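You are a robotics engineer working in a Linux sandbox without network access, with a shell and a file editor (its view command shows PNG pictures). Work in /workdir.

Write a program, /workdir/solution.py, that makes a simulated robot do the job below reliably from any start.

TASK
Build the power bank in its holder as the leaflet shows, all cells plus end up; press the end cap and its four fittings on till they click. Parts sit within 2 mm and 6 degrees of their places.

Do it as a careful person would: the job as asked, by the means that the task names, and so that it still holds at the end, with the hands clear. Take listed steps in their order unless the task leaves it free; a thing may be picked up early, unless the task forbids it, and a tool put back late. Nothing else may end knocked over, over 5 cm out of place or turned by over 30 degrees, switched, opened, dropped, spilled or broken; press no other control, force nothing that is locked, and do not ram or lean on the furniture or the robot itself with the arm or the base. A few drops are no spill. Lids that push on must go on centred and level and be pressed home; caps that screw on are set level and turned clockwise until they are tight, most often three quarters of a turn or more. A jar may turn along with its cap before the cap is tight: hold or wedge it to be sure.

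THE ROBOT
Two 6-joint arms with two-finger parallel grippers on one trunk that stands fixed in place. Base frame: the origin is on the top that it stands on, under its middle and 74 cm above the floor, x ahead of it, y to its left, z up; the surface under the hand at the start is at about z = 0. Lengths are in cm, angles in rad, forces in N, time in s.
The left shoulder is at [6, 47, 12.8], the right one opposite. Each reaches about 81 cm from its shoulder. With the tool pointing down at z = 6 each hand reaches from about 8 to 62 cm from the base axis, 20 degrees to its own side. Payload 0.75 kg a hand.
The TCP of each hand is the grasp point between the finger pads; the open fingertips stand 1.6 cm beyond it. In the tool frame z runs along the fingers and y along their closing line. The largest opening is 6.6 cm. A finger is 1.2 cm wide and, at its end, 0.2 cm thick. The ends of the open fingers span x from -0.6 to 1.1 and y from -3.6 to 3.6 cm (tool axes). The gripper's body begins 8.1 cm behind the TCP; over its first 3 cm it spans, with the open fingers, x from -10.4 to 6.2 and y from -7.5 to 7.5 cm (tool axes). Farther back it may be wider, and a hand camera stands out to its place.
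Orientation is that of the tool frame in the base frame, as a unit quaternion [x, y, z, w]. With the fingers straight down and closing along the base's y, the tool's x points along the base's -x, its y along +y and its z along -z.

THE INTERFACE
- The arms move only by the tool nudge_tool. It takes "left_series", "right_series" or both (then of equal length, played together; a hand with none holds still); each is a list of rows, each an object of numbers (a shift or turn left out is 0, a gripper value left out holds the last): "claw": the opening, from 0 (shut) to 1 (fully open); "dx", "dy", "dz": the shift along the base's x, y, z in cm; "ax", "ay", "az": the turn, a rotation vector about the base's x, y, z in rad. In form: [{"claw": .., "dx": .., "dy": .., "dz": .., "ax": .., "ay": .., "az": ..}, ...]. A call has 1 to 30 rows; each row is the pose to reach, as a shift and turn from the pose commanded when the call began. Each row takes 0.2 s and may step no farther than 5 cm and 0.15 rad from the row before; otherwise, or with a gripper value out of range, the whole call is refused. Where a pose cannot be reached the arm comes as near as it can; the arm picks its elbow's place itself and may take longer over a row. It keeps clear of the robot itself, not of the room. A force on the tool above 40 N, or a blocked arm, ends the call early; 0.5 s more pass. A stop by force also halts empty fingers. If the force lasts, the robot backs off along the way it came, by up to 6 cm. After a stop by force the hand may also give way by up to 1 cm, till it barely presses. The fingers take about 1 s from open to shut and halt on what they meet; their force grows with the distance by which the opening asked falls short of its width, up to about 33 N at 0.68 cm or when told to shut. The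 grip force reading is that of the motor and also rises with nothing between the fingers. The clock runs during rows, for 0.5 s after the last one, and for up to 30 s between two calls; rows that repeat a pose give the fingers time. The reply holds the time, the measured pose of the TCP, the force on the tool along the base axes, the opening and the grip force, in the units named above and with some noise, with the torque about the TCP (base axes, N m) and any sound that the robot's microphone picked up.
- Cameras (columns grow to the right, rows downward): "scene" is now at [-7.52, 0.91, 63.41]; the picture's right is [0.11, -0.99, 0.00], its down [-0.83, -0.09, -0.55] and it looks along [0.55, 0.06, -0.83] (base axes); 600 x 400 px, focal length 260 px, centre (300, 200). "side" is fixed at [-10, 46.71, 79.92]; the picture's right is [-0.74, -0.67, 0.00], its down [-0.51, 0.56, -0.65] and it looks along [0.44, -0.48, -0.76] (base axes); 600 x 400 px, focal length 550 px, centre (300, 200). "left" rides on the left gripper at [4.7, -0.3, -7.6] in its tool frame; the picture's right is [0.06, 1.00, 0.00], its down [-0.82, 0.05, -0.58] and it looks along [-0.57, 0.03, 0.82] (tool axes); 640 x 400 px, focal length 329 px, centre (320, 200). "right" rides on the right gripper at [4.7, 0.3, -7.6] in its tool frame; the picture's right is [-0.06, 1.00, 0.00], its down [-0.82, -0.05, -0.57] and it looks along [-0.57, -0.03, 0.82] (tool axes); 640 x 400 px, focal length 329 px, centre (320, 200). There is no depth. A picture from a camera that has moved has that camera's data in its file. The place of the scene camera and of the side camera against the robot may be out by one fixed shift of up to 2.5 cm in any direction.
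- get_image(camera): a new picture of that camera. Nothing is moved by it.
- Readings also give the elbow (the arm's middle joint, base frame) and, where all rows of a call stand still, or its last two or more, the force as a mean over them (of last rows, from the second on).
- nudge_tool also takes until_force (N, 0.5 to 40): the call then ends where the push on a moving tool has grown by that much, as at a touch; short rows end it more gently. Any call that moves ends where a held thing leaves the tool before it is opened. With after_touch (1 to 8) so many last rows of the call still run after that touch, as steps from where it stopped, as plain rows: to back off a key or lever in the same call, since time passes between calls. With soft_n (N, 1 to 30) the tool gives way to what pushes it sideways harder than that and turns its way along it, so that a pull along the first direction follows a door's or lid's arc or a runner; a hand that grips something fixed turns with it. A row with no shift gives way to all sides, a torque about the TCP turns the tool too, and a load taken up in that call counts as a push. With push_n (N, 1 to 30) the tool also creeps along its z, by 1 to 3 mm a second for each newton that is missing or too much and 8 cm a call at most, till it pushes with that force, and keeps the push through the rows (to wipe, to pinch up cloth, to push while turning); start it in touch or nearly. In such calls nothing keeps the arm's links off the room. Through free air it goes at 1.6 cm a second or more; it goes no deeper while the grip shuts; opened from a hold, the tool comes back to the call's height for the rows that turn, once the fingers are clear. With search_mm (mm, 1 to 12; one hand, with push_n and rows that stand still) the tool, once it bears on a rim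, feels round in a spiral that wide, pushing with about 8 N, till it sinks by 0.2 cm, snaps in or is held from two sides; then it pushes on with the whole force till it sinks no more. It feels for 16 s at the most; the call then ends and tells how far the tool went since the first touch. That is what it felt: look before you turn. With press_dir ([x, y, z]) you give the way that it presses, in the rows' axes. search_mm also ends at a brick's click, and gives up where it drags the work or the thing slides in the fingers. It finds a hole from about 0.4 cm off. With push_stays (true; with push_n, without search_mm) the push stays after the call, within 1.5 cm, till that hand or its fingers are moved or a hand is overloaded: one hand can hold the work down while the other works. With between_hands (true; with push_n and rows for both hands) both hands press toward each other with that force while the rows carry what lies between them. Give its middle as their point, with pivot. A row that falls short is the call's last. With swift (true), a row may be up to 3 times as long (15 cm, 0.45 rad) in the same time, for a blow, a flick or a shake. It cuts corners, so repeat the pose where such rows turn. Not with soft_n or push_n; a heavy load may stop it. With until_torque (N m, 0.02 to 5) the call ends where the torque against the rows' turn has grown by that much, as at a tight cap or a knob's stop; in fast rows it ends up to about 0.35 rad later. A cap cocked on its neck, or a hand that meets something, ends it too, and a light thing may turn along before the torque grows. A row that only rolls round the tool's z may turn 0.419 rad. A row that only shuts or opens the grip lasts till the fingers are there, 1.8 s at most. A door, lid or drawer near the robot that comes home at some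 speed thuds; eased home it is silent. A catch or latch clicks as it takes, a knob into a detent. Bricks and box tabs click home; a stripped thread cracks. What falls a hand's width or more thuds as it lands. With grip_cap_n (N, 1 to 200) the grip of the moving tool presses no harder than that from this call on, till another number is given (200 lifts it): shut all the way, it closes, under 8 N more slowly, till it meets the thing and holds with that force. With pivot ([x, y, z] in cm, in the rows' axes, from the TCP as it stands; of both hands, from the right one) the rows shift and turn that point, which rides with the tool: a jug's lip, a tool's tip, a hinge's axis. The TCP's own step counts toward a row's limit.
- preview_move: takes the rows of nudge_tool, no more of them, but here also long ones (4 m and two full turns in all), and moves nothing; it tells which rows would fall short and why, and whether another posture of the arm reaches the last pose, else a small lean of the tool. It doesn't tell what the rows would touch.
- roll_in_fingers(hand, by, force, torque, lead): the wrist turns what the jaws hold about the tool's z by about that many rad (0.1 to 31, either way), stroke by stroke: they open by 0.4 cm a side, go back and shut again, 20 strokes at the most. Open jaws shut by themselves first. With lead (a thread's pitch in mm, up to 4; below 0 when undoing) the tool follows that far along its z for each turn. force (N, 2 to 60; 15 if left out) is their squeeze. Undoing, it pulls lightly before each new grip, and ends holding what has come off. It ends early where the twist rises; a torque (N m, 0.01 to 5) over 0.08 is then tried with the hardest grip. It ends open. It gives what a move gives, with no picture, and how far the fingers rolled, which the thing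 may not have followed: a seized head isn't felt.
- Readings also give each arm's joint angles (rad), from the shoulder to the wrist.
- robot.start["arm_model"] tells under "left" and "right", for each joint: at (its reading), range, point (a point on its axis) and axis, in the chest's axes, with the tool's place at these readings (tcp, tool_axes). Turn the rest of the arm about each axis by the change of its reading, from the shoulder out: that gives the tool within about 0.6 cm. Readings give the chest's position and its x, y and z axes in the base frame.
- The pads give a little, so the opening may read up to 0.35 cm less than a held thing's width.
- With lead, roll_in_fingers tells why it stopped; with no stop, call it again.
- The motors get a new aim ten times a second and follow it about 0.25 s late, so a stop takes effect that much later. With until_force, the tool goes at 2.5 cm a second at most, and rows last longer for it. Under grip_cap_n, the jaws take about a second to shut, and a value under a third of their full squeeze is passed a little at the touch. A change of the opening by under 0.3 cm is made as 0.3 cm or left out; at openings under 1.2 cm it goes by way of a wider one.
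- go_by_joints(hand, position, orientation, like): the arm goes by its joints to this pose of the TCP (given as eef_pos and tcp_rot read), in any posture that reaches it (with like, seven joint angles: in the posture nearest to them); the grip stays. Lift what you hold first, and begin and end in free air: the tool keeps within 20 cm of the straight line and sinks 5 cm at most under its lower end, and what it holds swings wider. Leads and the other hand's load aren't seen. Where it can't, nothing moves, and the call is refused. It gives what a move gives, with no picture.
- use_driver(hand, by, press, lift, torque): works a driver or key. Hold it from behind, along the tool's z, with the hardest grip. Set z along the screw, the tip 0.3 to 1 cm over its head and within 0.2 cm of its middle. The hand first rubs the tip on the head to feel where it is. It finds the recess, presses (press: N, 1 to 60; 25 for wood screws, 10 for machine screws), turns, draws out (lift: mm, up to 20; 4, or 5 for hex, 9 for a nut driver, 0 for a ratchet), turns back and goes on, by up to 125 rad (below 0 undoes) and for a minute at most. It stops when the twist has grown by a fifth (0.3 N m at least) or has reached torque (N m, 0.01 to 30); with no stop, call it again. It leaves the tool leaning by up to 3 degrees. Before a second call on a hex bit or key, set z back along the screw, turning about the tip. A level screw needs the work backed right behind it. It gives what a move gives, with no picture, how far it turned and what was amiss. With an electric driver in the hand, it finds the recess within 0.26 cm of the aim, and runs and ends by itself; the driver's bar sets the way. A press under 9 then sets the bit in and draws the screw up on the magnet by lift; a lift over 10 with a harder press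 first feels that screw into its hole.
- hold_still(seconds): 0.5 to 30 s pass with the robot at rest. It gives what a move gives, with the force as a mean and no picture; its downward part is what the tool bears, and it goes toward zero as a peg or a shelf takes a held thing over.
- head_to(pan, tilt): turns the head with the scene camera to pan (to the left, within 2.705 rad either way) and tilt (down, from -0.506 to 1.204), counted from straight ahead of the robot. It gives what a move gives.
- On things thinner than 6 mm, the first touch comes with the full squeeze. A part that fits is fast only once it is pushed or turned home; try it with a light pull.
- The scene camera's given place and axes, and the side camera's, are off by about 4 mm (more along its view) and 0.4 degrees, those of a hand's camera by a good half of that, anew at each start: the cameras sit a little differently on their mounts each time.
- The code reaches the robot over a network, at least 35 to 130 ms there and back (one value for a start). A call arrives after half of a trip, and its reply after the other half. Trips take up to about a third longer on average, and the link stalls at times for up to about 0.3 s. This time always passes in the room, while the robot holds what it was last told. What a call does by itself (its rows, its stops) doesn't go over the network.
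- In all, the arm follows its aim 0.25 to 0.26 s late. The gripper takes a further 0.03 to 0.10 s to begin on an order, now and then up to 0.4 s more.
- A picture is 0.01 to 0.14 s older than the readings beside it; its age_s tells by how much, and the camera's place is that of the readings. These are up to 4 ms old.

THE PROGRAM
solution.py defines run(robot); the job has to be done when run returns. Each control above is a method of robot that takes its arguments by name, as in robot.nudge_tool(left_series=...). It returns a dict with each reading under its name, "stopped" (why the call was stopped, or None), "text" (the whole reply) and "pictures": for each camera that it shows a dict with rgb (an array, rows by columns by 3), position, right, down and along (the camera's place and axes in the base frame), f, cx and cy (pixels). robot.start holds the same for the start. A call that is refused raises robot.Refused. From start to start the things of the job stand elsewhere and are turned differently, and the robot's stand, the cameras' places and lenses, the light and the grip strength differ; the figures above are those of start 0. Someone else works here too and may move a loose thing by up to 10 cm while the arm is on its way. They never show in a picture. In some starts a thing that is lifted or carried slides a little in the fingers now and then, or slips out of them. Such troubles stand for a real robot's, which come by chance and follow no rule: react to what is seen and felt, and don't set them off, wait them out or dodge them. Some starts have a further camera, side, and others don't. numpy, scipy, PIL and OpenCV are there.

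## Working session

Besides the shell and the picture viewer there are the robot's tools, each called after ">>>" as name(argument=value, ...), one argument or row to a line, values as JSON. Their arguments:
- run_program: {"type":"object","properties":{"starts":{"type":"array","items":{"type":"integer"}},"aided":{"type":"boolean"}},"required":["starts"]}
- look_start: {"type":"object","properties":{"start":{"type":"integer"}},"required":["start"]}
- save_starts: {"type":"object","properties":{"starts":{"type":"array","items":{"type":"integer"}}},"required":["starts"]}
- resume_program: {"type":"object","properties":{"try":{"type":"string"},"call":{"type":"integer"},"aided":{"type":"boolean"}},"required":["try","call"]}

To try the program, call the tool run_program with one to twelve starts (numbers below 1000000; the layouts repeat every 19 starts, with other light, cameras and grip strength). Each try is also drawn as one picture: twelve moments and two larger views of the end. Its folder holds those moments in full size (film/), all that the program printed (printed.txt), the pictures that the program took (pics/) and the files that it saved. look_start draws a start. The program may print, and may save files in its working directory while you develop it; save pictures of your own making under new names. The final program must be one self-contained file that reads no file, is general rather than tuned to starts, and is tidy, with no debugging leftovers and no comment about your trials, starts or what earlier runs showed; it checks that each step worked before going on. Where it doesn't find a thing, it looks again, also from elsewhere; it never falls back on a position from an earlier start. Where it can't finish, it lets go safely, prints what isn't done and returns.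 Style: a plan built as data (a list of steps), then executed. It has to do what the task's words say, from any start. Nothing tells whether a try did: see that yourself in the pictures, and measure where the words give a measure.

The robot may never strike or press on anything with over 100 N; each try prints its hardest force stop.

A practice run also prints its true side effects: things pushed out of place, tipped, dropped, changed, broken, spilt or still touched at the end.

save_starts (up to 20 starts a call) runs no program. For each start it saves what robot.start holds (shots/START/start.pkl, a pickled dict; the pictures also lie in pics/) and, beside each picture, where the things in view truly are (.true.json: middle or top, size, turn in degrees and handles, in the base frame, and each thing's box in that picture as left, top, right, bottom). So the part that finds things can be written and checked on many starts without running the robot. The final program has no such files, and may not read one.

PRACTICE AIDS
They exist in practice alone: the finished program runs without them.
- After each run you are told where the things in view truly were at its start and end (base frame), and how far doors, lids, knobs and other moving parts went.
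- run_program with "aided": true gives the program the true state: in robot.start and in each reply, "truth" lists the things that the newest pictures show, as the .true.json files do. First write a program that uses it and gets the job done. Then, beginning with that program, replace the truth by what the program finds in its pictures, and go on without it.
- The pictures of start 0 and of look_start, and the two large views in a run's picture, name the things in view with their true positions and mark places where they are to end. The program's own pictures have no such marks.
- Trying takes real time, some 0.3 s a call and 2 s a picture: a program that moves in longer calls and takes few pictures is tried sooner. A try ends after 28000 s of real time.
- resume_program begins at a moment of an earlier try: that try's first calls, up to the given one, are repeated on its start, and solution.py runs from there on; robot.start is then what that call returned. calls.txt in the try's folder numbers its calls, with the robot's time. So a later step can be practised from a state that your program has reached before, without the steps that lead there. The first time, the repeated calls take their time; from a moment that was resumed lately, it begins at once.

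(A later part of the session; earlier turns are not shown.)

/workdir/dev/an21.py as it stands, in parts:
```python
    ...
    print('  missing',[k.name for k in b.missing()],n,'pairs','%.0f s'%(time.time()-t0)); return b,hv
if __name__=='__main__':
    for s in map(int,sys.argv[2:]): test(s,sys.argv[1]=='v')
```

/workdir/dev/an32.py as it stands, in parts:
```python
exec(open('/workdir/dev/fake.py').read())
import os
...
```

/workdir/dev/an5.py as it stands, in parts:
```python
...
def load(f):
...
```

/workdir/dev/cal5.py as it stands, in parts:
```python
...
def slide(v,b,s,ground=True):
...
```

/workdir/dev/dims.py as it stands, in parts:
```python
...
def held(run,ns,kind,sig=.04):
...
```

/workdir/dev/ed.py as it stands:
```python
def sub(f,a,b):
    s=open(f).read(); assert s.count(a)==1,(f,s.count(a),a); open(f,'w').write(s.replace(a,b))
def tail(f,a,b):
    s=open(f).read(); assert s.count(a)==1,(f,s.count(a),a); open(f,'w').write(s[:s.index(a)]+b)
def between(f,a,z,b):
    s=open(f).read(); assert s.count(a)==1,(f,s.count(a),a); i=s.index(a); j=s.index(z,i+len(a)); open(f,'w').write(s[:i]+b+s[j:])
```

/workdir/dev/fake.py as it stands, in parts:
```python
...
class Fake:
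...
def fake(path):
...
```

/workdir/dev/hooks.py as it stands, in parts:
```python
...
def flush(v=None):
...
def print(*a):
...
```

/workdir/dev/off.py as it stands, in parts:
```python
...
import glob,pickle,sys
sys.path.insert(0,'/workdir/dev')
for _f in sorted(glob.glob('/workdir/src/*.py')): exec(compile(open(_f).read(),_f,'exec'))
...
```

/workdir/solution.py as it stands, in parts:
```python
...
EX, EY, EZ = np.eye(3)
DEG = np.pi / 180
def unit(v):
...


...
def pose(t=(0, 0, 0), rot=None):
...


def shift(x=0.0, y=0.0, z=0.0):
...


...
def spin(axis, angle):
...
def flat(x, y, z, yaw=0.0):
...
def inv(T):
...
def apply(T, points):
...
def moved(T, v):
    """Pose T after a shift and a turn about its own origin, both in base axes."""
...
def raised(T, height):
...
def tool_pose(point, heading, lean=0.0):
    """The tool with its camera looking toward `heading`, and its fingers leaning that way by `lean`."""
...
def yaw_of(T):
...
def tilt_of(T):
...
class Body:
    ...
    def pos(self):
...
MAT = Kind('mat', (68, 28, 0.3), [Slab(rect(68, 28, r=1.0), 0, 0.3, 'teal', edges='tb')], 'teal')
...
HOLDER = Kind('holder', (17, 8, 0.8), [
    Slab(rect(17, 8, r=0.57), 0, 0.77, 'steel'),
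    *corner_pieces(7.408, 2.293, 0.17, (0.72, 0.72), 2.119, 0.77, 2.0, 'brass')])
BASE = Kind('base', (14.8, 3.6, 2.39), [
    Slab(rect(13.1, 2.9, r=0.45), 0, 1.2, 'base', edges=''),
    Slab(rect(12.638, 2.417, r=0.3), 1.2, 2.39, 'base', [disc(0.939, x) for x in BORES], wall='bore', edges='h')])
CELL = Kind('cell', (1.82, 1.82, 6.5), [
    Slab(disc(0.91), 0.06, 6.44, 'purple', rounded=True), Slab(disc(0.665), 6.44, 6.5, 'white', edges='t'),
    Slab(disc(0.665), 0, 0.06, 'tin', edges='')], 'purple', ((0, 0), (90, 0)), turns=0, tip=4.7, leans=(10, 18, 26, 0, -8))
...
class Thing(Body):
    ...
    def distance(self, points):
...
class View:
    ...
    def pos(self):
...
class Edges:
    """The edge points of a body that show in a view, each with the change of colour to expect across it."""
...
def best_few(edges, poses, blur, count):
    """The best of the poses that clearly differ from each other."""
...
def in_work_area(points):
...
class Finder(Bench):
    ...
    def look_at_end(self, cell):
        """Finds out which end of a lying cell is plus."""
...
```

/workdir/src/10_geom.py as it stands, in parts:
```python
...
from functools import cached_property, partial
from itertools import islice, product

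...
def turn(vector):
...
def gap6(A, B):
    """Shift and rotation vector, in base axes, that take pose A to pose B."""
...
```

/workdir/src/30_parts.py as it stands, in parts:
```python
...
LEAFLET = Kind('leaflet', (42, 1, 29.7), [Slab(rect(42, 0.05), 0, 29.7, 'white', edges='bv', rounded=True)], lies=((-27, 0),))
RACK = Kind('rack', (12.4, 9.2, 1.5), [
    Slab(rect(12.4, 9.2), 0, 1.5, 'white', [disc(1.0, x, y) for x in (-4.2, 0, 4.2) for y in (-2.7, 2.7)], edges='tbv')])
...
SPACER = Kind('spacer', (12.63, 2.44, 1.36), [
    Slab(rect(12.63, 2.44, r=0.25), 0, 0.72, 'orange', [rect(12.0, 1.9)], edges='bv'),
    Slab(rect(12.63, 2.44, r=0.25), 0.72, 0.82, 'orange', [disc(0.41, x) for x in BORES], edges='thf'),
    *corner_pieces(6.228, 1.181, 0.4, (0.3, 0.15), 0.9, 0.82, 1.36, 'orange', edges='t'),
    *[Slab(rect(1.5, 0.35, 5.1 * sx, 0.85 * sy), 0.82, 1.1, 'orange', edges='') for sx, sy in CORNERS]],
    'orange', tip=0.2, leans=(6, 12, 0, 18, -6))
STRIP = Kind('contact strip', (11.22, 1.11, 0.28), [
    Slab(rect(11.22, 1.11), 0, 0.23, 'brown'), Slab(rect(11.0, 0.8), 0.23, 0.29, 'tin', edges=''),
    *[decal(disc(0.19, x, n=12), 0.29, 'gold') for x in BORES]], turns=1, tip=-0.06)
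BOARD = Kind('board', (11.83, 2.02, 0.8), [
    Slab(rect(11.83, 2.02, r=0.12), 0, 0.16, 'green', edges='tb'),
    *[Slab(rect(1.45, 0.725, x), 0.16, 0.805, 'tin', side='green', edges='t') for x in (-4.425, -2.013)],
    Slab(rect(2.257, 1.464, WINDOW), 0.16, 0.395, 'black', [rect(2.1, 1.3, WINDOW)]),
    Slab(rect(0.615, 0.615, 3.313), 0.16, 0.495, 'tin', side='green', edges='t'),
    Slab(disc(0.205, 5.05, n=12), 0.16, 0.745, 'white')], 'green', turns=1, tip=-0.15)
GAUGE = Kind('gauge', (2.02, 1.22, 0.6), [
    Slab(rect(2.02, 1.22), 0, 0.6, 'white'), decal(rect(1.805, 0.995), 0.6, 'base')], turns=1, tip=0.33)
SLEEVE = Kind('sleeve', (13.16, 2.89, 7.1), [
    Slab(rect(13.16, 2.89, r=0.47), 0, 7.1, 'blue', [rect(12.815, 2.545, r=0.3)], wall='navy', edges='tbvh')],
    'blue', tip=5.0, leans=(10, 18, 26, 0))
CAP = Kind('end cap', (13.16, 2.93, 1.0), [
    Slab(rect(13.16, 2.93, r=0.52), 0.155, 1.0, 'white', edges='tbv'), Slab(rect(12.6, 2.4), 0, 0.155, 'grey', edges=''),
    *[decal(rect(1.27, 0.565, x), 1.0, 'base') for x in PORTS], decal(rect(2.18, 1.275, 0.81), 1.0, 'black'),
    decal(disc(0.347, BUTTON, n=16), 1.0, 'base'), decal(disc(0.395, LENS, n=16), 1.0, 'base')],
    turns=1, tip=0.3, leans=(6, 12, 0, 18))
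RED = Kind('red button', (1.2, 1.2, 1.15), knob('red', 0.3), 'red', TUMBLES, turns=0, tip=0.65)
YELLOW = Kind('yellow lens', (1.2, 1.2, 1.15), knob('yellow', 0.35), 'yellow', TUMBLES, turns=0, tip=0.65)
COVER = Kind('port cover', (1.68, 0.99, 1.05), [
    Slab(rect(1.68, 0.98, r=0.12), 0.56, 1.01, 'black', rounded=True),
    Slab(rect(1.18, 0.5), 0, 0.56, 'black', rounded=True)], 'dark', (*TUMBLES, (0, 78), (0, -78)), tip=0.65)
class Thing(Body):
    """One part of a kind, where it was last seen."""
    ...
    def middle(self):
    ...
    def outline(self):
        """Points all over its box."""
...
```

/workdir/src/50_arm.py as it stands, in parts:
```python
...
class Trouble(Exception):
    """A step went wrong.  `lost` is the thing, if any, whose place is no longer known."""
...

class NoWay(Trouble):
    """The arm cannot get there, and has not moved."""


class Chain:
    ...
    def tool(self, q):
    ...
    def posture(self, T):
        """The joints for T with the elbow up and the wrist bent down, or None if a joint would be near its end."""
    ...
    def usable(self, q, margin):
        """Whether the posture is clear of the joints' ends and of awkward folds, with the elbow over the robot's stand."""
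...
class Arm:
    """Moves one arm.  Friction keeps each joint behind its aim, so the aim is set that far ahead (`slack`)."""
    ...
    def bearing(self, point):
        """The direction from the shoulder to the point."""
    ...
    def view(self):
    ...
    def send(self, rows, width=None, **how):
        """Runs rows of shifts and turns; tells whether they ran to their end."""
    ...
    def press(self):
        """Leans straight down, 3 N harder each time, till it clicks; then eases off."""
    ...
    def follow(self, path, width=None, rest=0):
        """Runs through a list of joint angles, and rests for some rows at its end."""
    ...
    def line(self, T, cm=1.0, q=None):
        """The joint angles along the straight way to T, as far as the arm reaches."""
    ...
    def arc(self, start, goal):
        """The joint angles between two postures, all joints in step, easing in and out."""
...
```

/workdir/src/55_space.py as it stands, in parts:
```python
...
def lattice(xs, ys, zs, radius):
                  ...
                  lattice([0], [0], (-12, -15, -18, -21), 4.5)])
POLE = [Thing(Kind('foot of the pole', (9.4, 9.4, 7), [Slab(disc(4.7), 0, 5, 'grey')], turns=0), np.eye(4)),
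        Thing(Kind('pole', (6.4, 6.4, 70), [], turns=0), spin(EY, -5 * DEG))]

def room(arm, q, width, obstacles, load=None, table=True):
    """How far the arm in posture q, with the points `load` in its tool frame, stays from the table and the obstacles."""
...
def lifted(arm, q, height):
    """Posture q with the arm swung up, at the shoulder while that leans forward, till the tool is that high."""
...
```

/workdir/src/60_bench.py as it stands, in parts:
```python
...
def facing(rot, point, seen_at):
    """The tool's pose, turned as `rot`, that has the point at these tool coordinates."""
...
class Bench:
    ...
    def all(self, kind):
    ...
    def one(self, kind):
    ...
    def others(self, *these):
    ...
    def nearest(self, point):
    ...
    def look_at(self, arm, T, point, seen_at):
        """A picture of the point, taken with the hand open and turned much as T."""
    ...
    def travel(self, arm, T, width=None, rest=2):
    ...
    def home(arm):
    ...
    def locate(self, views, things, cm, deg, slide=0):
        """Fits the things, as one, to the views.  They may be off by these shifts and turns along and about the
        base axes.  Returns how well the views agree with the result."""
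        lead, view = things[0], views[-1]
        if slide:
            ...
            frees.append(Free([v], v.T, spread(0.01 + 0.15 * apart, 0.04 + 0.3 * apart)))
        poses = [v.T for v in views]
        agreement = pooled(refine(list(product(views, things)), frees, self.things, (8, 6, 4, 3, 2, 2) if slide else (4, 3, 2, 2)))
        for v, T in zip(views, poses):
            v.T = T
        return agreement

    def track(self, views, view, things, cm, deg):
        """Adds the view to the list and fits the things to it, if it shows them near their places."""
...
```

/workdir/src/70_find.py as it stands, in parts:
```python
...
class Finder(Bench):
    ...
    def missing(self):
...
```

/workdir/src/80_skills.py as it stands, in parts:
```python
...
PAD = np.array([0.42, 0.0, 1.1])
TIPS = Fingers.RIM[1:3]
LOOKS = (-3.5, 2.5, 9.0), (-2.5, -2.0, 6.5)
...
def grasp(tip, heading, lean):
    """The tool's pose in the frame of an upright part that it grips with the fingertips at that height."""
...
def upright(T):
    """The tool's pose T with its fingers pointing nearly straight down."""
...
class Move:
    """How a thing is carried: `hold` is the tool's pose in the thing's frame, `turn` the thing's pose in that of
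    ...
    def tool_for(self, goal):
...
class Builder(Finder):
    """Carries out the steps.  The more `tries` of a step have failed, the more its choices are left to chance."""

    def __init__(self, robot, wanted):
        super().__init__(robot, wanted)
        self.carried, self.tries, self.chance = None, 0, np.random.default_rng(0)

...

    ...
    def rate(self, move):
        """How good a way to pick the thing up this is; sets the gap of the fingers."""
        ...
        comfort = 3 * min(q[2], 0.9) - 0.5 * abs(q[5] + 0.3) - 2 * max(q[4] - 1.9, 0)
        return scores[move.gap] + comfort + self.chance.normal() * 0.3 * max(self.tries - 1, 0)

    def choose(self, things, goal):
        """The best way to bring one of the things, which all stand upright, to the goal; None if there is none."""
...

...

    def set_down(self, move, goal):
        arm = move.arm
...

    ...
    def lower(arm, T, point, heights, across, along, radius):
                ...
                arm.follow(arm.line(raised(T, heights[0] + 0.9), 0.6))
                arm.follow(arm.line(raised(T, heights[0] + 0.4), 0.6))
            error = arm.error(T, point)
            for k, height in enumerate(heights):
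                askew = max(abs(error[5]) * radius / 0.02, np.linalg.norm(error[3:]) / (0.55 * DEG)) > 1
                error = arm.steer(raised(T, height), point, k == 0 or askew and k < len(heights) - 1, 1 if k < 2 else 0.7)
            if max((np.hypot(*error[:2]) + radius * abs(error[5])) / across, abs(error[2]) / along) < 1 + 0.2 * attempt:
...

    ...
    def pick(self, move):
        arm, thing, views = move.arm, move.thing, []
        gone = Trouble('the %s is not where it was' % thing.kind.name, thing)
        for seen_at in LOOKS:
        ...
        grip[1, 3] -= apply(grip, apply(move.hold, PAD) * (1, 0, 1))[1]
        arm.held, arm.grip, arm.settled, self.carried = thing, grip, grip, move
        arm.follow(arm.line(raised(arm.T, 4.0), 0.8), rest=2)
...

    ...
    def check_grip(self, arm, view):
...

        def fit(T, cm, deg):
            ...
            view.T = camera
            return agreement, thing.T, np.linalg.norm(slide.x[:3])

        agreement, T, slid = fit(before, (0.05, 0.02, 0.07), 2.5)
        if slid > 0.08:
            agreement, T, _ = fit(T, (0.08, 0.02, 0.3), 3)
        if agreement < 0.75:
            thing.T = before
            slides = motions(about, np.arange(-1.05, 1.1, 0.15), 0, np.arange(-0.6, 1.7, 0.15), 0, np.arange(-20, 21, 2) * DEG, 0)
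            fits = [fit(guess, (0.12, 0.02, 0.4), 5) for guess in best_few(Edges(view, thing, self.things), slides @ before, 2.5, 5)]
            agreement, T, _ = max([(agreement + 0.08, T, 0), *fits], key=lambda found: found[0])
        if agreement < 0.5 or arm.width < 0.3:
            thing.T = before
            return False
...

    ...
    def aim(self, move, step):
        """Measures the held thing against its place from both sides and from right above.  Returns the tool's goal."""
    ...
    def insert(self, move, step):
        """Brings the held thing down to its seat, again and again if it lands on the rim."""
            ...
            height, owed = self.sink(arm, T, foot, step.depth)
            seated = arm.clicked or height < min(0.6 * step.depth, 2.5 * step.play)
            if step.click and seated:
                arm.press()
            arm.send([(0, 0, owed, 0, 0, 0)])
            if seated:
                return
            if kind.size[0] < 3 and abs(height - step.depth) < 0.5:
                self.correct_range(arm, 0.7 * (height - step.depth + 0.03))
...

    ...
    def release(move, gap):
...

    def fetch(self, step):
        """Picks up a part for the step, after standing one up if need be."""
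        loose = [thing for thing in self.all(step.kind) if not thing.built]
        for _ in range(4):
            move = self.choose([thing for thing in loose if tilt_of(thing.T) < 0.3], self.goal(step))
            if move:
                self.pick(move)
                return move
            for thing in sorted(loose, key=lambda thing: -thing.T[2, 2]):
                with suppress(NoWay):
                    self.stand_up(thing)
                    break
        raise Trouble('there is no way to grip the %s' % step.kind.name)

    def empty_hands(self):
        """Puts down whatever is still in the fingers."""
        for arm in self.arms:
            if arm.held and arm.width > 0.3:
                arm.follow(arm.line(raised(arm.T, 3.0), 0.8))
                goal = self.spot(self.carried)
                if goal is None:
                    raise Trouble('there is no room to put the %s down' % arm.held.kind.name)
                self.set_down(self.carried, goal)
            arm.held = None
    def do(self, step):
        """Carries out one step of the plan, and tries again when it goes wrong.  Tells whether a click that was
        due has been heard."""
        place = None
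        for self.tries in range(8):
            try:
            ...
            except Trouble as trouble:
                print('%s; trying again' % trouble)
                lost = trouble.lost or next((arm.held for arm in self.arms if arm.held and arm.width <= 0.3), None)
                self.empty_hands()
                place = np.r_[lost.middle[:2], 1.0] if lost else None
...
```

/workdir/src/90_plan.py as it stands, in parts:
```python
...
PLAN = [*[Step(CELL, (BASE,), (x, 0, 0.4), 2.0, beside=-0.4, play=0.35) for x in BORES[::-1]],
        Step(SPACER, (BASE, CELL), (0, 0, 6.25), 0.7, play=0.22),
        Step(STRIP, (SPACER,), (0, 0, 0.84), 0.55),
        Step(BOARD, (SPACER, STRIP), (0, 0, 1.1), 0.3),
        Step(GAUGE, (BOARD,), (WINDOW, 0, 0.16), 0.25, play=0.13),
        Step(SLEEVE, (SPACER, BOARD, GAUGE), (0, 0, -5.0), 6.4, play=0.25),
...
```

```bash
cd /workdir && cat > /tmp/e1.py <<'E'
import sys; sys.path.insert(0,'/workdir/dev')
from ed import *
S='src/80_skills.py'
sub('src/55_space.py',"(9.4, 9.4, 7), [Slab","(10.6, 10.6, 7.6), [Slab")
sub('src/55_space.py',"(6.4, 6.4, 70)","(7.2, 7.2, 70)")
sub('src/50_arm.py','''class NoWay(Trouble):
    """The arm cannot get there, and has not moved."""
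''','''class NoWay(Trouble):
    """The arm cannot get there."""
''')
B='src/60_bench.py'
sub(B,"""        poses = [v.T for v in views]
        agreement =""","""        poses, start = [v.T for v in views], lead.T
        agreement =""")
sub(B,"""            v.T = T
        return agreement
""","""            v.T = T
        if not lead.kind.turns:
            lead.T = lead.T @ spin(EZ, -yaw_of(inv(start) @ lead.T))
        return agreement
""")
sub(S,'''    """Carries out the steps.  The more `tries` of a step have failed, the more its choices are left to chance."""
''','''    """Carries out the steps.  The more `tries` of a step have failed, the more its choices are left to chance;
    an arm that has `balked` in it is chosen less."""
''')
sub(S,"self.carried, self.tries, self.chance = None, 0, np.random.default_rng(0)","self.move, self.tries, self.balked, self.chance = None, 0, [], np.random.default_rng(0)")
sub(S,"        return scores[move.gap] + comfort + self.chance.normal() * 0.3 * max(self.tries - 1, 0)\n",
"""        chance = self.chance.normal() * 0.3 * max(self.tries - 1, 0)
        return scores[move.gap] + comfort - move.span - 1.5 * self.balked.count(arm) + chance
""")
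between(S,"    def choose(self, things, goal):","    def set_down(",'''    def placing_moves(self, thing, goal):
        """The ways to bring an upright thing to the goal, each with a bonus for how well it suits the goal."""
        kind = thing.kind
        tip = max(kind.tip, 0.06) if thing.pos[2] < 0.65 else kind.tip
        for arm, (rank, lean) in product(self.arms, enumerate(kind.leans)):
            away = 0.0 if goal[:3, 0] @ (goal[:3, 3] - arm.chain.shoulder) > 0 else np.pi
            at_goal = goal @ grasp(tip, away, lean * DEG)
            q = arm.chain.posture(raised(at_goal, 4.5))
            if q is not None and arm.chain.posture(at_goal) is not None:
                for angle in np.arange(kind.turns or 12) * 2 * np.pi / (kind.turns or 12):
                    move = Move(arm, thing, grasp(tip, away + angle, lean * DEG), spin(EZ, -angle), kind.size[1])
                    yield move, 4 * min(q[2], 0.9) - 0.4 * rank

    def shifting_moves(self, thing, righting):
        """The ways to put a thing elsewhere, each with a bonus for a steep hand.  `righting` turns it upright, or on
        its side if it is upside down; otherwise it is put down as it lies."""
        kind, up = thing.kind, thing.T[2, :3]
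        if kind.turns or abs(up[2]) > 0.95:
            axes = [spin(EZ, angle)[:3, 0] for angle in np.arange(0, 360, 90 if kind.turns else 45) * DEG]
        else:
            axes = [unit(np.cross(EZ, up)) * sign for sign in (1, -1)]
        height = min(kind.tip + 0.4, kind.size[2] - 0.2)
        if kind is CELL and up[2] < -0.7:
            height = kind.size[2] - height
        elif kind is CELL and up[2] < 0.7 and not righting:
            height = kind.size[2] / 2
        for axis in axes:
            span = np.abs(axis) @ kind.size if kind.turns else kind.size[0]
            if abs(axis @ up) > 0.25 or span > 5:
                continue
            if not righting:
                rests = [pose(rot=thing.T[:3, :3])]
            else:
                rests = [np.eye(4)] if up[2] > -0.35 else [spin(axis, sign * np.pi / 2) for sign in (1, -1)]
            across, point = thing.T[:3, :3] @ axis, apply(thing.T, (0, 0, height))
            for rest, lean in product(map(kind.resting, rests), range(-60, 61, 15)):
                hold = inv(thing.T) @ facing(tool_pose((0, 0, 0), np.arctan2(-across[0], across[1]), lean * DEG), point, PAD)
                steepness = [-(T @ hold)[2, 2] for T in (thing.T, rest)]
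                if min(steepness) > 0.45:
                    tips = [apply(T @ hold, TIPS)[:, 2].min() - apply(T, kind.corners)[:, 2].min() for T in (thing.T, rest)]
                    hold = hold @ shift(z=min(0, *[(tip - 0.08) / steep for tip, steep in zip(tips, steepness)]))
                    for arm in self.arms:
                        yield Move(arm, thing, hold, rest, span), 6 * min(steepness)

    def ranked(self, moves):
        """Those of the moves that can be made, the best first."""
        rated = [(self.rate(move) + bonus, move) for move, bonus in moves]
        return [move for score, move in sorted(rated, key=lambda pair: -pair[0]) if score > -np.inf]

    def leads_on(self, thing, T, goal):
        """Whether the thing could be taken on toward the goal from pose T, and from a little to either side."""
        before, able = thing.T, True
        for side in (-1.5, 1.5):
            thing.T = shift(y=side) @ T
            moves = self.placing_moves(thing, goal) if tilt_of(T) < 0.3 else self.shifting_moves(thing, True)
            able = able and any(self.rate(move) > -np.inf for move, _ in moves)
        thing.T = before
        return able

    def spots(self, move, goal):
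        """Free places on the bare table where the hand can set the thing down, the handiest for the goal first."""
        arm, thing, hold = move.arm, move.thing, move.turn @ move.hold
        points = lattice(np.arange(2, 50, 3.0), np.arange(-39, 46, 3.0), [0], 0)[:, :3]
        points = points[in_work_area(points)]
        radius = np.hypot(*apply(move.turn, thing.kind.corners)[:, :2].T).max()
        for other in self.others(thing):
            points = points[other.distance(points) > radius + {MAT: 1.5, HOLDER: 10}.get(other.kind, 5)]
        reach, onward = (np.hypot(*(points - a.chain.shoulder)[:, :2].T) for a in (arm, self.nearest(goal[:3, 3])[0]))
        cost = np.linalg.norm(points - thing.pos, axis=1) + 2 * np.abs(reach - 36)
        cost += 6 * np.maximum(onward - 52, 0) * (np.linalg.norm(goal[:3, 3] - arm.chain.shoulder) > 56)
        for point, angle in product(points[np.argsort(cost)][:25], (0, -45, 45, -90, 90, -135, 135, 180)):
            spot = flat(*point, arm.bearing(point) - np.arctan2(-hold[0, 1], hold[1, 1]) + angle * DEG)
            q = arm.chain.posture(spot @ hold)
            if (q is not None and arm.chain.usable(q, 0.2) and arm.chain.posture(raised(spot @ hold, 5)) is not None
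                    and room(arm, q, arm.full, self.others(thing), table=False) > 1.5
                    and room(arm, q, move.span, []) > -0.12):
                yield spot

    def rearrange(self, thing, goal):
        """Sets the thing down on a free spot from where it can be taken on.  Tells whether there was a way to."""
        if thing.kind is CELL and abs(thing.T[2, 2]) < 0.7:
            self.look_at_end(thing)
        for righting in (True, False):
            for move in self.ranked(self.shifting_moves(thing, righting))[:10]:
                for spot in self.spots(move, goal):
                    if self.leads_on(thing, spot @ move.turn, goal):
                        self.pick(move)
                        self.set_down(move, spot)
                        return True
        return False

''')
sub(S,"""        arm, thing, views = move.arm, move.thing, []
        gone =""","""        self.move, arm, thing, views = move, move.arm, move.thing, []
        gone =""")
sub(S,"arm.held, arm.grip, arm.settled, self.carried = thing, grip, grip, move","arm.held, arm.grip, arm.settled = thing, grip, grip")
sub(S,"""                arm.follow(arm.line(raised(T, heights[0] + 0.4), 0.6))
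            error = arm.error(T, point)
""","""                arm.follow(arm.line(raised(T, heights[0] + 0.4), 0.6))
            error = arm.error(T, point)
            if -error[2] < heights[0] - 1:
                raise NoWay('the %s hand does not rise' % arm.side)
""")
sub(S,"""            return agreement, thing.T, np.linalg.norm(slide.x[:3])

        agreement, T, slid = fit(before, (0.05, 0.02, 0.07), 2.5)
        if slid > 0.08:
            agreement, T, _ = fit(T, (0.08, 0.02, 0.3), 3)
""","""            return agreement, thing.T, slide.x[:3]

        agreement, T, slid = fit(before, (0.05, 0.02, 0.07), 2.5)
        if np.linalg.norm(slid) > 0.08:
            agreement, T, _ = fit(T, (0.08, 0.02, 0.3) if slid[2] > 0 else (0.12, 0.02, 0.07), 3)
""")
sub(S,"np.arange(-0.6, 1.7, 0.15)","np.arange(-0.3, 1.7, 0.15)")
sub(S,"""            fits = [fit(guess, (0.12, 0.02, 0.4), 5) for guess in best_few(Edges(view, thing, self.things), slides @ before, 2.5, 5)]
            agreement, T, _ = max([(agreement + 0.08, T, 0), *fits], key=lambda found: found[0])
""","""            fits = [fit(guess, (0.12, 0.02, 0.4), 5) for guess in best_few(Edges(view, thing, self.things), slides @ before, 2.5, 5)]
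            fits = [(agreement + 0.08, T, slid), *[found for found in fits if found[2][2] > -0.35]]
            agreement, T, _ = max(fits, key=lambda found: found[0])
""")
sub(S,"""            seated = arm.clicked or height < min(0.6 * step.depth, 2.5 * step.play)
            if step.click and seated:
                arm.press()
            arm.send([(0, 0, owed, 0, 0, 0)])
            if seated:
                return
""","""            if step.click and height < 0.78 * step.depth:
                arm.press()
            arm.send([(0, 0, owed, 0, 0, 0)])
            propped = step.depth - apply(inv(arm.grip), TIPS)[:, 2].min() if step.click else 0
            if arm.clicked or height < max(min(0.6 * step.depth, 2.5 * step.play), min(propped + 0.08, step.depth - 0.1)):
                return
""")
between(S,"    def fetch(self, step):","    def do(",'''    def fetch(self, step):
        """Picks up a part for the step, after standing one up or bringing it nearer if need be."""
        loose, goal = [thing for thing in self.all(step.kind) if not thing.built], self.goal(step)
        for _ in range(5):
            for move in self.ranked(way for t in loose if tilt_of(t.T) < 0.3 for way in self.placing_moves(t, goal)):
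                self.pick(move)
                return move
            if not any(self.rearrange(thing, goal) for thing in sorted(loose, key=lambda thing: -thing.T[2, 2])):
                break
        raise Trouble('there is no way to grip the %s' % step.kind.name)

    def empty_hands(self):
        """Puts down whatever is still in the fingers."""
        for arm in self.arms:
            if arm.held and arm.width > 0.3:
                arm.follow(arm.line(raised(arm.T, 3.0), 0.8))
                spot = next(self.spots(self.move, self.one(BASE).T), None)
                if spot is None:
                    raise Trouble('there is no room to put the %s down' % arm.held.kind.name)
                self.set_down(self.move, spot)
            arm.held = None

''')
sub(S,"""        place = None
        for self.tries""","""        place, self.balked = None, []
        for self.tries""")
sub(S,"""                print('%s; trying again' % trouble)
""","""                print('%s; trying again' % trouble)
                self.balked += [self.move.arm] if isinstance(trouble, NoWay) and self.move else []
""")
E
python3 /tmp/e1.py && dev/build.sh dev/hooks.py && python3 -c "import ast;ast.parse(open('solution.py').read());print('ok')"; sed -n '/wrap_method(Builder,.do.)/,$p' dev/hooks.py; cat dev/off.py | head -30; ls shots | head -30; python3 -c "
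import json,glob
for f in glob.glob('shots/0/pics/*.true.json')[:1]: print(f); print(str(json.load(open(f)))[:1500])"
```

```text
ok
@wrap_method(Builder,'do')
def _(old,self,step):
    i=[k for k,x in enumerate(PLAN) if x is step][0]; log('STEP',i,step.kind.name,NCALL[0],'time %.0f cpu %.0f'%(time.time()-T0,time.process_time()))
    try: r=old(self,step)
    except Exception as e:
        log(traceback.format_exc())
        raise e if isinstance(e,Trouble) else Trouble('CRASH %r'%e)
    save(self,'s%d.pkl'%i,step=i); return r
@wrap_method(Finder,'search')
def _(old,self,*a):
    n=NCALL[0]; old(self,*a)
    if NCALL[0]>n+2: log('SEARCHED time %.0f cpu %.0f'%(time.time()-T0,time.process_time())); save(self,'f%d.pkl'%NCALL[0],step=sum(t.built for t in self.things)-2)
_print=print
def print(*a):
    _print(*a); log('PRINT',NCALL[0],*a)
"""offline helpers: exec the src files, load stored views"""
import glob,pickle,sys
sys.path.insert(0,'/workdir/dev')
for _f in sorted(glob.glob('/workdir/src/*.py')): exec(compile(open(_f).read(),_f,'exec'))
from sheet import sheet,crop
np.set_printoptions(precision=2,suppress=True,linewidth=200)
def kinds(): return {k.name:k for k in globals().values() if isinstance(k,Kind)}
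def lv(run,n):
    d=pickle.load(open(glob.glob('/workdir/runs/%s*/v%04d.pkl'%(run,n))[0],'rb'))
    rgb=cv2.imdecode(d['png'],1); v=View(dict(rgb=rgb,f=d['f'],cx=rgb.shape[1]/2,cy=rgb.shape[0]/2,right=EX,down=EY,along=EZ,position=(0,0,0)),d['T'])
    if d['side']!='scene': v.hand=Fingers(v,d['mount'],d['width'])
    K=kinds(); th=[]
    for name,size,T,built in d['things']:
        t=Thing(K.get(name) or Kind(name,size,[]),T); t.built=built; th.append(t)
    v.things=th; v.held=None if d['held'] is None else th[d['held']]; v.tool=d['tool']; v.n=n; v.d=d
    return v
def numbers(run): return sorted(int(f[-8:-4]) for f in glob.glob('/workdir/runs/%s*/v*.pkl'%run))
def v6(g): return '%s mm %s deg'%(np.round(g[:3]*10,1),np.round(g[3:]/DEG,1))
def overlay(view,edges,z=2,rot=True,g=.7):
    im=(np.clip(view.rgb[:,:,::-1],0,1)**g*255).astype(np.uint8); im=cv2.resize(im,None,fx=z,fy=z,interpolation=cv2.INTER_CUBIC)
    for e in edges:
        if not len(e): continue
        e.measure(2.0); uv=e.project()[0]; err=e.misfit()[0]
        for p,r,s in zip(uv,err,e.sure):
            q=(p+.5)*z-.5
            cv2.circle(im,(int(q[0]*16),int(q[1]*16)),16,(0,255,0) if s>0 and abs(r)<.6 else (0,255,255) if s>0 and abs(r)<1.2 else (0,0,255),-1,cv2.LINE_AA,4)
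    return cv2.rotate(im,cv2.ROTATE_180) if rot else im
def around(view,im,point,w,h,z=2,rot=True):
    u,v=(view.project(point)+.5)*z
    if rot: u,v=im.shape[1]-u,im.shape[0]-v
0
1
10
11
12
13
14
15
16
17
18
2
3
4
5
6
7
8
9
shots/0/pics/000_side.true.json
{'time_s': 0.0, 'things': [{'name': 'purple cell', 'centre': [17.3, 20.2, 0.9], 'size': [1.8, 1.8, 6.5], 'yaw': 93.0, 'tilt': 90, 'foot_top_z': [-0.1, 2.0], 'box': [259, 344, 299, 379]}, {'name': 'purple cell', 'centre': [6.2, 8.7, 3.3], 'size': [1.8, 1.8, 6.5], 'yaw': -2.0, 'tilt': 0, 'foot_top_z': [0.0, 6.5], 'box': [377, 333, 395, 364]}, {'name': 'purple cell', 'centre': [22.1, 12.0, 3.6], 'size': [1.8, 1.8, 6.5], 'yaw': 53.0, 'tilt': 0, 'foot_top_z': [0.3, 6.8], 'box': [287, 283, 298, 314]}, {'name': 'purple cell', 'centre': [53.1, 27.0, 0.9], 'size': [1.8, 1.8, 6.5], 'yaw': -90.0, 'tilt': 90, 'foot_top_z': [-0.4, 2.2], 'box': [88, 243, 119, 272]}, {'name': 'purple cell', 'centre': [32.0, 16.0, 3.9], 'size': [1.8, 1.8, 6.5], 'yaw': -90.0, 'tilt': 0, 'foot_top_z': [0.6, 7.1], 'box': [224, 262, 238, 290]}, {'name': 'purple cell', 'centre': [32.0, 11.8, 3.9], 'size': [1.8, 1.8, 6.5], 'yaw': -90.0, 'tilt': 0, 'foot_top_z': [0.6, 7.1], 'box': [243, 246, 256, 274]}, {'name': 'orange cell spacer', 'centre': [33.1, 31.6, 1.0], 'size': [12.6, 2.4, 1.4], 'yaw': -105.0, 'tilt': 0, 'foot_top_z': [0.3, 1.7], 'box': [116, 320, 194, 373]}, {'name': 'contact strip', 'centre': [45.8, 23.5, 1.1], 'size': [11.2, 1.1, 0.3], 'yaw': -92.0, 'tilt': 0, 'foot_top_z': [1.0, 1.3], 'box': [115, 247, 174, 290]}, {'name': 'green charge board', 'centre': [39.8, 7.5, 1.4], 'size': [11.8, 2.0, 0.8], 'yaw': -88.0, 'tilt': 0, 'foot_top_z': [1.0, 1.8], 'box': [210, 210, 264, 255]}, {'name': 'charge gauge', 
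```

```bash
cd /workdir && cat > dev/dry.py <<'E'
"""kinematic dry run: dry.py first last [perturb]"""
exec(open('/workdir/dev/fake.py').read())
import json,time,traceback
NAMES={'purple cell':CELL,'orange cell spacer':SPACER,'contact strip':STRIP,'green charge board':BOARD,'charge gauge':GAUGE,'blue aluminium sleeve':SLEEVE,'white end cap':CAP,'rubber port cover':COVER,'red power button':RED,'yellow torch lens':YELLOW}
def truth(L):
    out={}
    for f in glob.glob('/workdir/shots/%d/pics/*.true.json'%L):
        for t in json.load(open(f))['things']: out[(t['name'],tuple(t['centre']))]=t
    return list(out.values())
class V: 
    def __init__(s,T): s.T=T; s.pos=T[:3,3]
EV=[]
def follow(self,path,width=None,rest=0):
    self.q=path[-1]; self.width=self.width if width is None else width
    if self.held: self.held.T=self.T@self.grip
    return True
Arm.follow=follow; Arm.view=lambda self: V(self.T@self.mount)
def jaws(self,w): self.width=w
Arm.jaws=jaws
def goto(arm,T,what):
    arm.follow(arm.line(T,0.6))
    if np.linalg.norm(gap6(arm.T,T)[:3])>0.05: EV.append('short:'+what)
class Dry(Builder):
    def locate(s,*a,**k): return 1.
    def track(s,views,view,*a): views.append(view)
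    def watch_grip(s,arm): return arm.view()
    def read_poles(s,cell,views):
        return any(unit(v.pos-apply(cell.T,(0,0,e*6.5)))@(cell.T[:3,2]*(2*e-1))>.4 for v in views for e in (0,1))
    def search(s,place=None):
        while s.gone:
            t=s.gone.pop(); s.things.append(t)
    def pick(s,move):
        s.move,arm,thing=move,move.arm,move.thing; T=thing.T@move.hold
        for at in LOOKS: s.look_at(arm,upright(T),apply(T,PAD),at)
        s.travel(arm,raised(T,3.4),move.span+move.gap); goto(arm,T,'pick'); arm.width=move.span-.15
        arm.held=thing; arm.grip=inv(arm.T)@thing.T; arm.follow(arm.line(raised(arm.T,4),.8))
    def set_down(s,move,goal):
        EV.append('%s(%.0f,%.0f t%.0f)>%s(%.0f,%.0f t%.0f)'%(move.thing.kind.name[:4],*s.was[:2,3],tilt_of(s.was)/DEG,move.arm.side[0],*goal[:2,3],tilt_of(move.turn)/DEG))
        s.travel(move.arm,raised(move.tool_for(goal),2.5)); goto(move.arm,move.tool_for(goal),'set'); s.release(move,1.6)
    def rearrange(s,thing,goal): s.was=thing.T; return super().rearrange(thing,goal)
    def insert(s,move,step): goto(move.arm,s.aim(move,step),'insert')
    def inspect(s,move,step):
        T=s.goal(step)@move.turn@move.hold
        for at in LOOKS: s.look_at(move.arm,T,apply(T,PAD),at)
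def clear(b,t):
    pts=apply(t.T,t.outline())
    return all(o.distance(pts).min()>0.5 for o in b.things if o is not t and o.kind is not MAT) and in_work_area(pts).all()
def scene(seed,perturb):
    rng=np.random.default_rng(seed); tr=truth(seed%19); b=Dry(Fake(),Counter(x.kind for x in PLAN)); b.gone=[]
    for a in b.arms: a.chain.errors[:6]=rng.normal(size=6)*1.2*DEG; a.q=a.chain.posture(b.home(a))
    h=[t for t in tr if 'holder' in t['name']][0]['centre']; H=flat(h[0],h[1],.3,-np.pi/2)
    for k,T in ((MAT,flat(h[0]+5.4,h[1]-.3,0,-np.pi/2)),(HOLDER,H),(BASE,raised(H,.8)),(RACK,flat(h[0]-1,h[1]+17.5,.3,-np.pi/2))): b.things.append(Thing(k,T))
    b.one(BASE).built=True
    b.things.append(Thing(LEAFLET,flat(h[0]+29.5,h[1]-4,.3,-np.pi/2)@LEAFLET.rests[0]))
    def put(k,c,yaw,rest,z=None):
        if z is None: z=.3*(abs(c[0]-b.one(MAT).pos[0])<14 and abs(c[1]-b.one(MAT).pos[1])<34)
        return flat(c[0],c[1],z,yaw)@rest
    for t in tr:
        k=NAMES.get(t['name'])
        if not k: continue
        if k is CELL and t['tilt']>45: T=put(k,t['centre'],t['yaw']*DEG+np.pi*rng.integers(2),k.rests[1])
        else: T=put(k,t['centre'],t['yaw']*DEG,k.rests[0],t['centre'][2]-k.size[2]/2)
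        b.things.append(Thing(k,T))
    for k in b.missing():
        while len(b.all(k))<b.wanted[k]:
            t=Thing(k,put(k,(rng.uniform(2,28),rng.uniform(-26,20)),rng.uniform(-3,3),k.rests[0]))
            if clear(b,t): b.things.append(t)
    for t in b.things[7:]:
        if rng.random()<perturb:
            T=t.T
            for _ in range(100):
                a=rng.uniform(0,7); c=t.middle[:2]*0+apply(T,(0,0,t.kind.size[2]/2))[:2]+rng.uniform(3,10)*np.array([np.cos(a),np.sin(a)])
                t.T=put(t.kind,c,yaw_of(T)+rng.normal()*(.3 if t.kind.turns==1 else 3),t.kind.rests[rng.integers(len(t.kind.rests))])
                if clear(b,t): break
                t.T=T
    return b
def print(*a): EV.append(' '.join(a).replace('; trying again',''))
if __name__=='__main__':
    for seed in range(int(sys.argv[1]),int(sys.argv[2])):
        b=scene(seed,float(sys.argv[3])); EV.clear(); t0=time.time(); res='ok'
        for i,step in enumerate(PLAN):
            try: b.do(step)
            except Trouble as e:
                res='FAIL %d %s '%(i,e)+str([(t.middle.round(1),round(tilt_of(t.T)/DEG),t.T[:2,2].round(1)) for t in b.all(step.kind) if not t.built]); break
        sys.stdout.write('%d L%d %.0fs %s | %s\n'%(seed,seed%19,time.time()-t0,res,'; '.join('%s%s'%(e,' x%d'%n if n>1 else '') for e,n in Counter(EV).items()))); sys.stdout.flush()
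E
export OMP_NUM_THREADS=1 OPENBLAS_NUM_THREADS=1; (timeout 550 python3 dev/dry.py 0 10 0 > /tmp/d1.txt 2>&1 &  timeout 550 python3 dev/dry.py 10 19 0 > /tmp/d2.txt 2>&1; wait); cat /tmp/d1.txt /tmp/d2.txt
```

```text
Traceback (most recent call last):
  File "/workdir/dev/dry.py", line 80, in <module>
    b=scene(seed,float(sys.argv[3])); EV.clear(); t0=time.time(); res='ok'
  File "/workdir/dev/dry.py", line 51, in scene
    h=[t for t in tr if 'holder' in t['name']][0]['centre']; H=flat(h[0],h[1],.3,-np.pi/2)
      ~~~~~~~~~~~~~~~~~~~~~~~~~~~~~~~~~~~~~~~~^^^
IndexError: list index out of range
Traceback (most recent call last):
  File "/workdir/dev/dry.py", line 80, in <module>
    b=scene(seed,float(sys.argv[3])); EV.clear(); t0=time.time(); res='ok'
  File "/workdir/dev/dry.py", line 51, in scene
    h=[t for t in tr if 'holder' in t['name']][0]['centre']; H=flat(h[0],h[1],.3,-np.pi/2)
      ~~~~~~~~~~~~~~~~~~~~~~~~~~~~~~~~~~~~~~~~^^^
IndexError: list index out of range
```

```bash
cd /workdir && sed -i "s/h=\[t for t in tr if 'holder' in t\['name'\]\]\[0\]\['centre'\];/h=np.array([t for t in tr if 'board' in t['name']][0]['centre'])-(9.5,9,0);/" dev/dry.py
export OMP_NUM_THREADS=1 OPENBLAS_NUM_THREADS=1; (timeout 550 python3 dev/dry.py 0 10 0 > /tmp/d1.txt 2>&1 &  timeout 550 python3 dev/dry.py 10 19 0 > /tmp/d2.txt 2>&1; wait); cat /tmp/d1.txt /tmp/d2.txt
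```

```text
Traceback (most recent call last):
  File "/workdir/dev/dry.py", line 82, in <module>
    try: b.do(step)
         ~~~~^^^^^^
  File "/workdir/src/80_skills.py", line 395, in do
    self.push_home(move, step)
    ~~~~~~~~~~~~~~^^^^^^^^^^^^
  File "/workdir/src/80_skills.py", line 331, in push_home
    self.lower(arm, T, PAD, (1.6, 1.1, 0.6), 0.12, 0.25, 0)
    ~~~~~~~~~~^^^^^^^^^^^^^^^^^^^^^^^^^^^^^^^^^^^^^^^^^^^^^
  File "/workdir/src/80_skills.py", line 182, in lower
    error = arm.steer(raised(T, height), point, k == 0 or askew and k < len(heights) - 1, 1 if k < 2 else 0.7)
  File "/workdir/src/50_arm.py", line 207, in steer
    if not self.creep(want):
           ~~~~~~~~~~^^^^^^
  File "/workdir/src/50_arm.py", line 196, in creep
    if not self.send(rows, **how):
           ~~~~~~~~~^^^^^^^^^^^^^
  File "/workdir/src/50_arm.py", line 134, in send
    self.take(self.robot.nudge_tool(**{self.side + '_series': series}, **how))
              ^^^^^^^^^^^^^^^^^^^^^
AttributeError: 'Fake' object has no attribute 'nudge_tool'
Traceback (most recent call last):
  File "/workdir/dev/dry.py", line 82, in <module>
    try: b.do(step)
         ~~~~^^^^^^
  File "/workdir/src/80_skills.py", line 395, in do
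    self.push_home(move, step)
    ~~~~~~~~~~~~~~^^^^^^^^^^^^
  File "/workdir/src/80_skills.py", line 331, in push_home
    self.lower(arm, T, PAD, (1.6, 1.1, 0.6), 0.12, 0.25, 0)
    ~~~~~~~~~~^^^^^^^^^^^^^^^^^^^^^^^^^^^^^^^^^^^^^^^^^^^^^
  File "/workdir/src/80_skills.py", line 182, in lower
    error = arm.steer(raised(T, height), point, k == 0 or askew and k < len(heights) - 1, 1 if k < 2 else 0.7)
  File "/workdir/src/50_arm.py", line 207, in steer
    if not self.creep(want):
           ~~~~~~~~~~^^^^^^
  File "/workdir/src/50_arm.py", line 196, in creep
    if not self.send(rows, **how):
           ~~~~~~~~~^^^^^^^^^^^^^
  File "/workdir/src/50_arm.py", line 134, in send
    self.take(self.robot.nudge_tool(**{self.side + '_series': series}, **how))
              ^^^^^^^^^^^^^^^^^^^^^
AttributeError: 'Fake' object has no attribute 'nudge_tool'
```

```bash
cd /workdir && sed -i "s/def insert(s,move,step): goto(move.arm,s.aim(move,step),'insert')/def insert(s,move,step): goto(move.arm,s.aim(move,step),'insert'); move.arm.clicked=True/" dev/dry.py
export OMP_NUM_THREADS=1 OPENBLAS_NUM_THREADS=1; (timeout 550 python3 dev/dry.py 0 10 0 > /tmp/d1.txt 2>&1 &  timeout 550 python3 dev/dry.py 10 19 0 > /tmp/d2.txt 2>&1; wait); cat /tmp/d1.txt /tmp/d2.txt
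```

```text
0 L0 7s ok | cell(50,27 t90)>l(44,42 t90); cell(41,42 t90)>l(41,42 t0); cell(14,20 t90)>l(14,12 t0)
1 L1 7s ok | cell(21,20 t90)>l(14,12 t0); cell(44,45 t90)>l(41,45 t0); port(26,-17 t0)>r(14,-3 t0)
2 L2 7s ok | cell(21,15 t90)>l(14,12 t0)
3 L3 13s FAIL 15 the left arm has no free way [(array([14.1, -1.3,  7.9]), 0, array([0., 0.]))] | port(14,-1 t0)>l(5,12 t0) x2; the left arm has no free way
4 L4 19s ok | the right arm has no free way x4
5 L5 25s FAIL 12 too many tries have failed [(array([6.8, 5.6, 0.6]), 0, array([0., 0.]))] | cell(4,16 t90)>l(2,12 t0); cell(12,-10 t90)>r(47,-36 t90); cell(46,-33 t90)>r(44,-36 t0); the right arm has no free way x5; the right hand cannot get a view x3
6 L6 8s ok | 
7 L7 9s ok | 
8 L8 9s ok | cell(21,18 t90)>l(17,15 t0); cell(21,6 t90)>l(14,9 t0); port(9,1 t0)>r(8,-9 t0)
9 L9 10s ok | 
10 L10 8s ok | cell(11,22 t90)>l(2,12 t0); cell(5,18 t90)>l(5,12 t0)
11 L11 7s ok | cell(15,15 t90)>l(14,12 t0)
12 L12 8s ok | cell(37,33 t90)>l(41,36 t0); port(23,-4 t0)>l(14,12 t0)
13 L13 7s ok | cell(21,19 t90)>l(17,18 t0)
14 L14 21s ok | the right arm has no free way x5; cell(57,32 t90)>l(41,39 t0); port(23,-5 t0)>r(14,-12 t0)
15 L15 7s ok | cell(21,16 t90)>l(14,12 t0)
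16 L16 7s ok | cell(57,27 t90)>l(41,36 t0)
17 L17 9s ok | 
18 L18 10s ok | yell(3,8 t0)>l(11,3 t0); port(22,3 t0)>l(14,12 t0)
```

```bash
cd /workdir && cat > dev/dry2.py <<'E'
import sys
__name__='x'
exec(open('/workdir/dev/dry.py').read())
_go=Bench.go
def go(self,arm,T,width,rest):
    try: _go(self,arm,T,width,rest)
    except NoWay:
        q=arm.chain.posture(T); w=max(width or 0,arm.width); load=apply(arm.grip,arm.held.outline()) if arm.held else None
        def near(q): return sorted((round(float(room(arm,q,w,[o],load,table=False)),1),o.kind.name) for o in self.others(arm.held))[:2]
        sys.stdout.write('NOWAY %s %s from %s %s %s to %s %s %s\n'%(traceback.extract_stack()[-3].name,arm.side,arm.T[:3,3].round(1),arm.q.round(2),near(arm.q),T[:3,3].round(1),None if q is None else q.round(2),None if q is None else near(q))); raise
Bench.go=go
b=scene(int(sys.argv[1]),float(sys.argv[2]))
for i,step in enumerate(PLAN):
    try: b.do(step)
    except Trouble as e: sys.stdout.write('FAIL %s\n'%e); break
E
for s in 3 4 5 14; do echo L$s; python3 dev/dry2.py $s 0 | uniq | head -6; done
```

```text
L3
NOWAY set_down left from [13.5 -1.7  6.2] [ 1.46  0.7   1.17 -0.21  1.47 -0.95] [(2.0, 'end cap'), (2.1, 'sleeve')] to [ 4.5 12.5  4.3] [ 1.69  0.11  2.18 -0.29  0.77 -2.01] [(3.1, 'pole'), (4.1, 'foot of the pole')]
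NOWAY set_down left from [13.5 -1.7  9.2] [ 1.46  0.68  1.11 -0.21  1.55 -0.97] [(2.7, 'end cap'), (2.7, 'pole')] to [ 4.5 12.5  4.3] [ 1.69  0.11  2.18 -0.29  0.77 -2.01] [(3.1, 'pole'), (4.1, 'foot of the pole')]
FAIL the left arm has no free way
L4
NOWAY pick right from [ 8.3 -3.3 14.6] [ 1.52  0.03  1.92  0.04  0.78 -0.23] [(1.0, 'pole'), (5.0, 'base')] to [9.6 8.4 9.8] [ 1.51  0.62  1.12  0.03  1.25 -0.22] [(1.4, 'pole'), (2.2, 'cell')]
NOWAY pick right from [ 8.3 -3.3 14.6] [ 1.52  0.03  1.92  0.04  0.78 -0.23] [(1.0, 'pole'), (5.0, 'base')] to [9.6 8.4 9.8] [ 1.51  0.62  1.12  0.03  1.25 -0.22] [(1.4, 'pole'), (2.9, 'cell')]
L5
NOWAY pick right from [10.2  3.9 15.5] [ 1.54  0.77  0.65 -0.14  1.89 -1.2 ] [(1.9, 'pole'), (5.0, 'base')] to [7.  6.1 5.5] [1.55 0.8  0.92 0.01 1.51 0.41] [(0.9, 'pole'), (1.5, 'foot of the pole')]
FAIL too many tries have failed
L14
NOWAY pick right from [ 7.1 -3.6 12.7] [ 1.53 -0.03  2.05  0.08  0.43 -0.19] [(1.2, 'pole'), (3.1, 'foot of the pole')] to [8.3 9.4 9.8] [ 1.52  0.66  0.99  0.05  1.23 -0.16] [(1.2, 'pole'), (2.9, 'cell')]
```

```bash
cd /workdir && head -20 src/10_geom.py && cat > /tmp/e2.py <<'E'
import sys; sys.path.insert(0,'/workdir/dev')
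from ed import *
tail('src/55_space.py','def route(','''def detour(arm, goal, free):
    """A way to the posture `goal`, found by growing a tree from each end toward random postures; or None."""
    def grow(tree, target):
        branch = min(tree, key=lambda vias: np.linalg.norm((vias[-1] - target) * (3, 3, 2, 1, 1, 0.6)))
        steps = arm.arc(branch[-1], target)
        clear = list(takewhile(free, steps))
        tree.append(branch + clear[-1:])
        return tree[-1], len(clear) == len(steps)

    chance, trees = np.random.default_rng(0), [[[arm.q]], [[goal]]]
    for order in (1, -1) * 150:
        first, second = trees[::order]
        target = arm.q + (goal - arm.q) * chance.random() + chance.normal(size=6) * (0.3, 0.3, 0.4, 0.3, 0.4, 0.8)
        one = grow(first, target)[0]
        other, met = grow(second, one[-1])
        if met:
            vias, path = (one + other[-2::-1])[::order], []
            while len(vias) > 1:
                far = next(k for k in range(len(vias) - 1, 0, -1) if k == 1 or all(map(free, arm.arc(vias[0], vias[k]))))
                path, vias = path + arm.arc(vias[0], vias[far]) + [vias[far]], vias[far:]
            return path
    return None


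def route(arm, goal, width, obstacles):
    """The lowest of some plain ways to the posture `goal` that keeps clear, else a detour, else None."""
    load = apply(arm.grip, arm.held.outline()) if arm.held else None
    ends = np.array([room(arm, q, width, obstacles, load) for q in (arm.q, goal)])
    tips = np.array([arm.chain.tool(q)[:3, 3] for q in (arm.q, goal)])

    def free(q, margin=0.9, plumb=True, climb=0.8):
        """Whether there is that margin, or nearly as much room as at an end close by, and the hand has climbed."""
        tip = arm.chain.tool(q)[:3, 3]
        away = np.linalg.norm((tips - tip) * (1, 1, not plumb), axis=1)
        return (arm.chain.usable(q, 0) and tip[2] > min(11, *(tips[:, 2] + climb * away - 0.5)) * (climb > 0)
                and room(arm, q, width, obstacles, load) >= min(margin, *(ends - 0.15 + 0.1 * margin * away)))

    for margin, plumb in ((1.5, 0), (1.5, 3), (0.7, 0), (0.7, 3), (0.7, 7)):
        up, down = ([q] + (arm.line(raised(arm.chain.tool(q), plumb), q=q) if plumb else []) for q in (arm.q, goal))
        for height, drawn_in in ((0, 0), (11, 0), (14, 0), (18, 0), (23, 0), (18, 0.4), (25, 0.4), (25, -0.4)):
            vias = [lifted(arm, q, height) for q in (up[-1], down[-1])]
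            if drawn_in:
                vias.insert(1, lifted(arm, sum(vias) / 2 + np.array([0, -0.7, 1, 0, -0.3, 0]) * drawn_in, height))
            path = list(up)
            for q in vias + down[-1:]:
                if np.abs(q - path[-1]).max() > 1e-6:
                    path += arm.arc(path[-1], q)
            path = path[1:] + down[-2::-1] or [goal]
            if all(free(q, margin, plumb, 0) for q in path):
                return path
    return detour(arm, goal, free)
''')
E
python3 /tmp/e2.py; sed -i 's/^from itertools import islice, product/from itertools import islice, product, takewhile/' src/10_geom.py; grep itertools src/10_geom.py; for s in 3 4 5 14; do echo L$s; ( time python3 dev/dry2.py $s 0 ) 2>&1 | uniq | grep -v -E "^$|user|sys" | head -6; done
```

```text
from collections import Counter
from contextlib import contextmanager, suppress
from dataclasses import dataclass
from functools import cached_property, partial
from itertools import islice, product

import numpy as np
import cv2
from scipy.linalg import block_diag
from scipy.ndimage import gaussian_filter1d
from scipy.optimize import least_squares
from scipy.spatial.transform import Rotation

# ---------------------------------------------------------------- geometry
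# Lengths are in cm.  A pose is a 4 x 4 matrix.

EX, EY, EZ = np.eye(3)
DEG = np.pi / 180


from itertools import islice, product, takewhile
L3
real	0m12.437s
L4
real	0m11.717s
L5
real	0m9.962s
L14
real	0m10.870s
```

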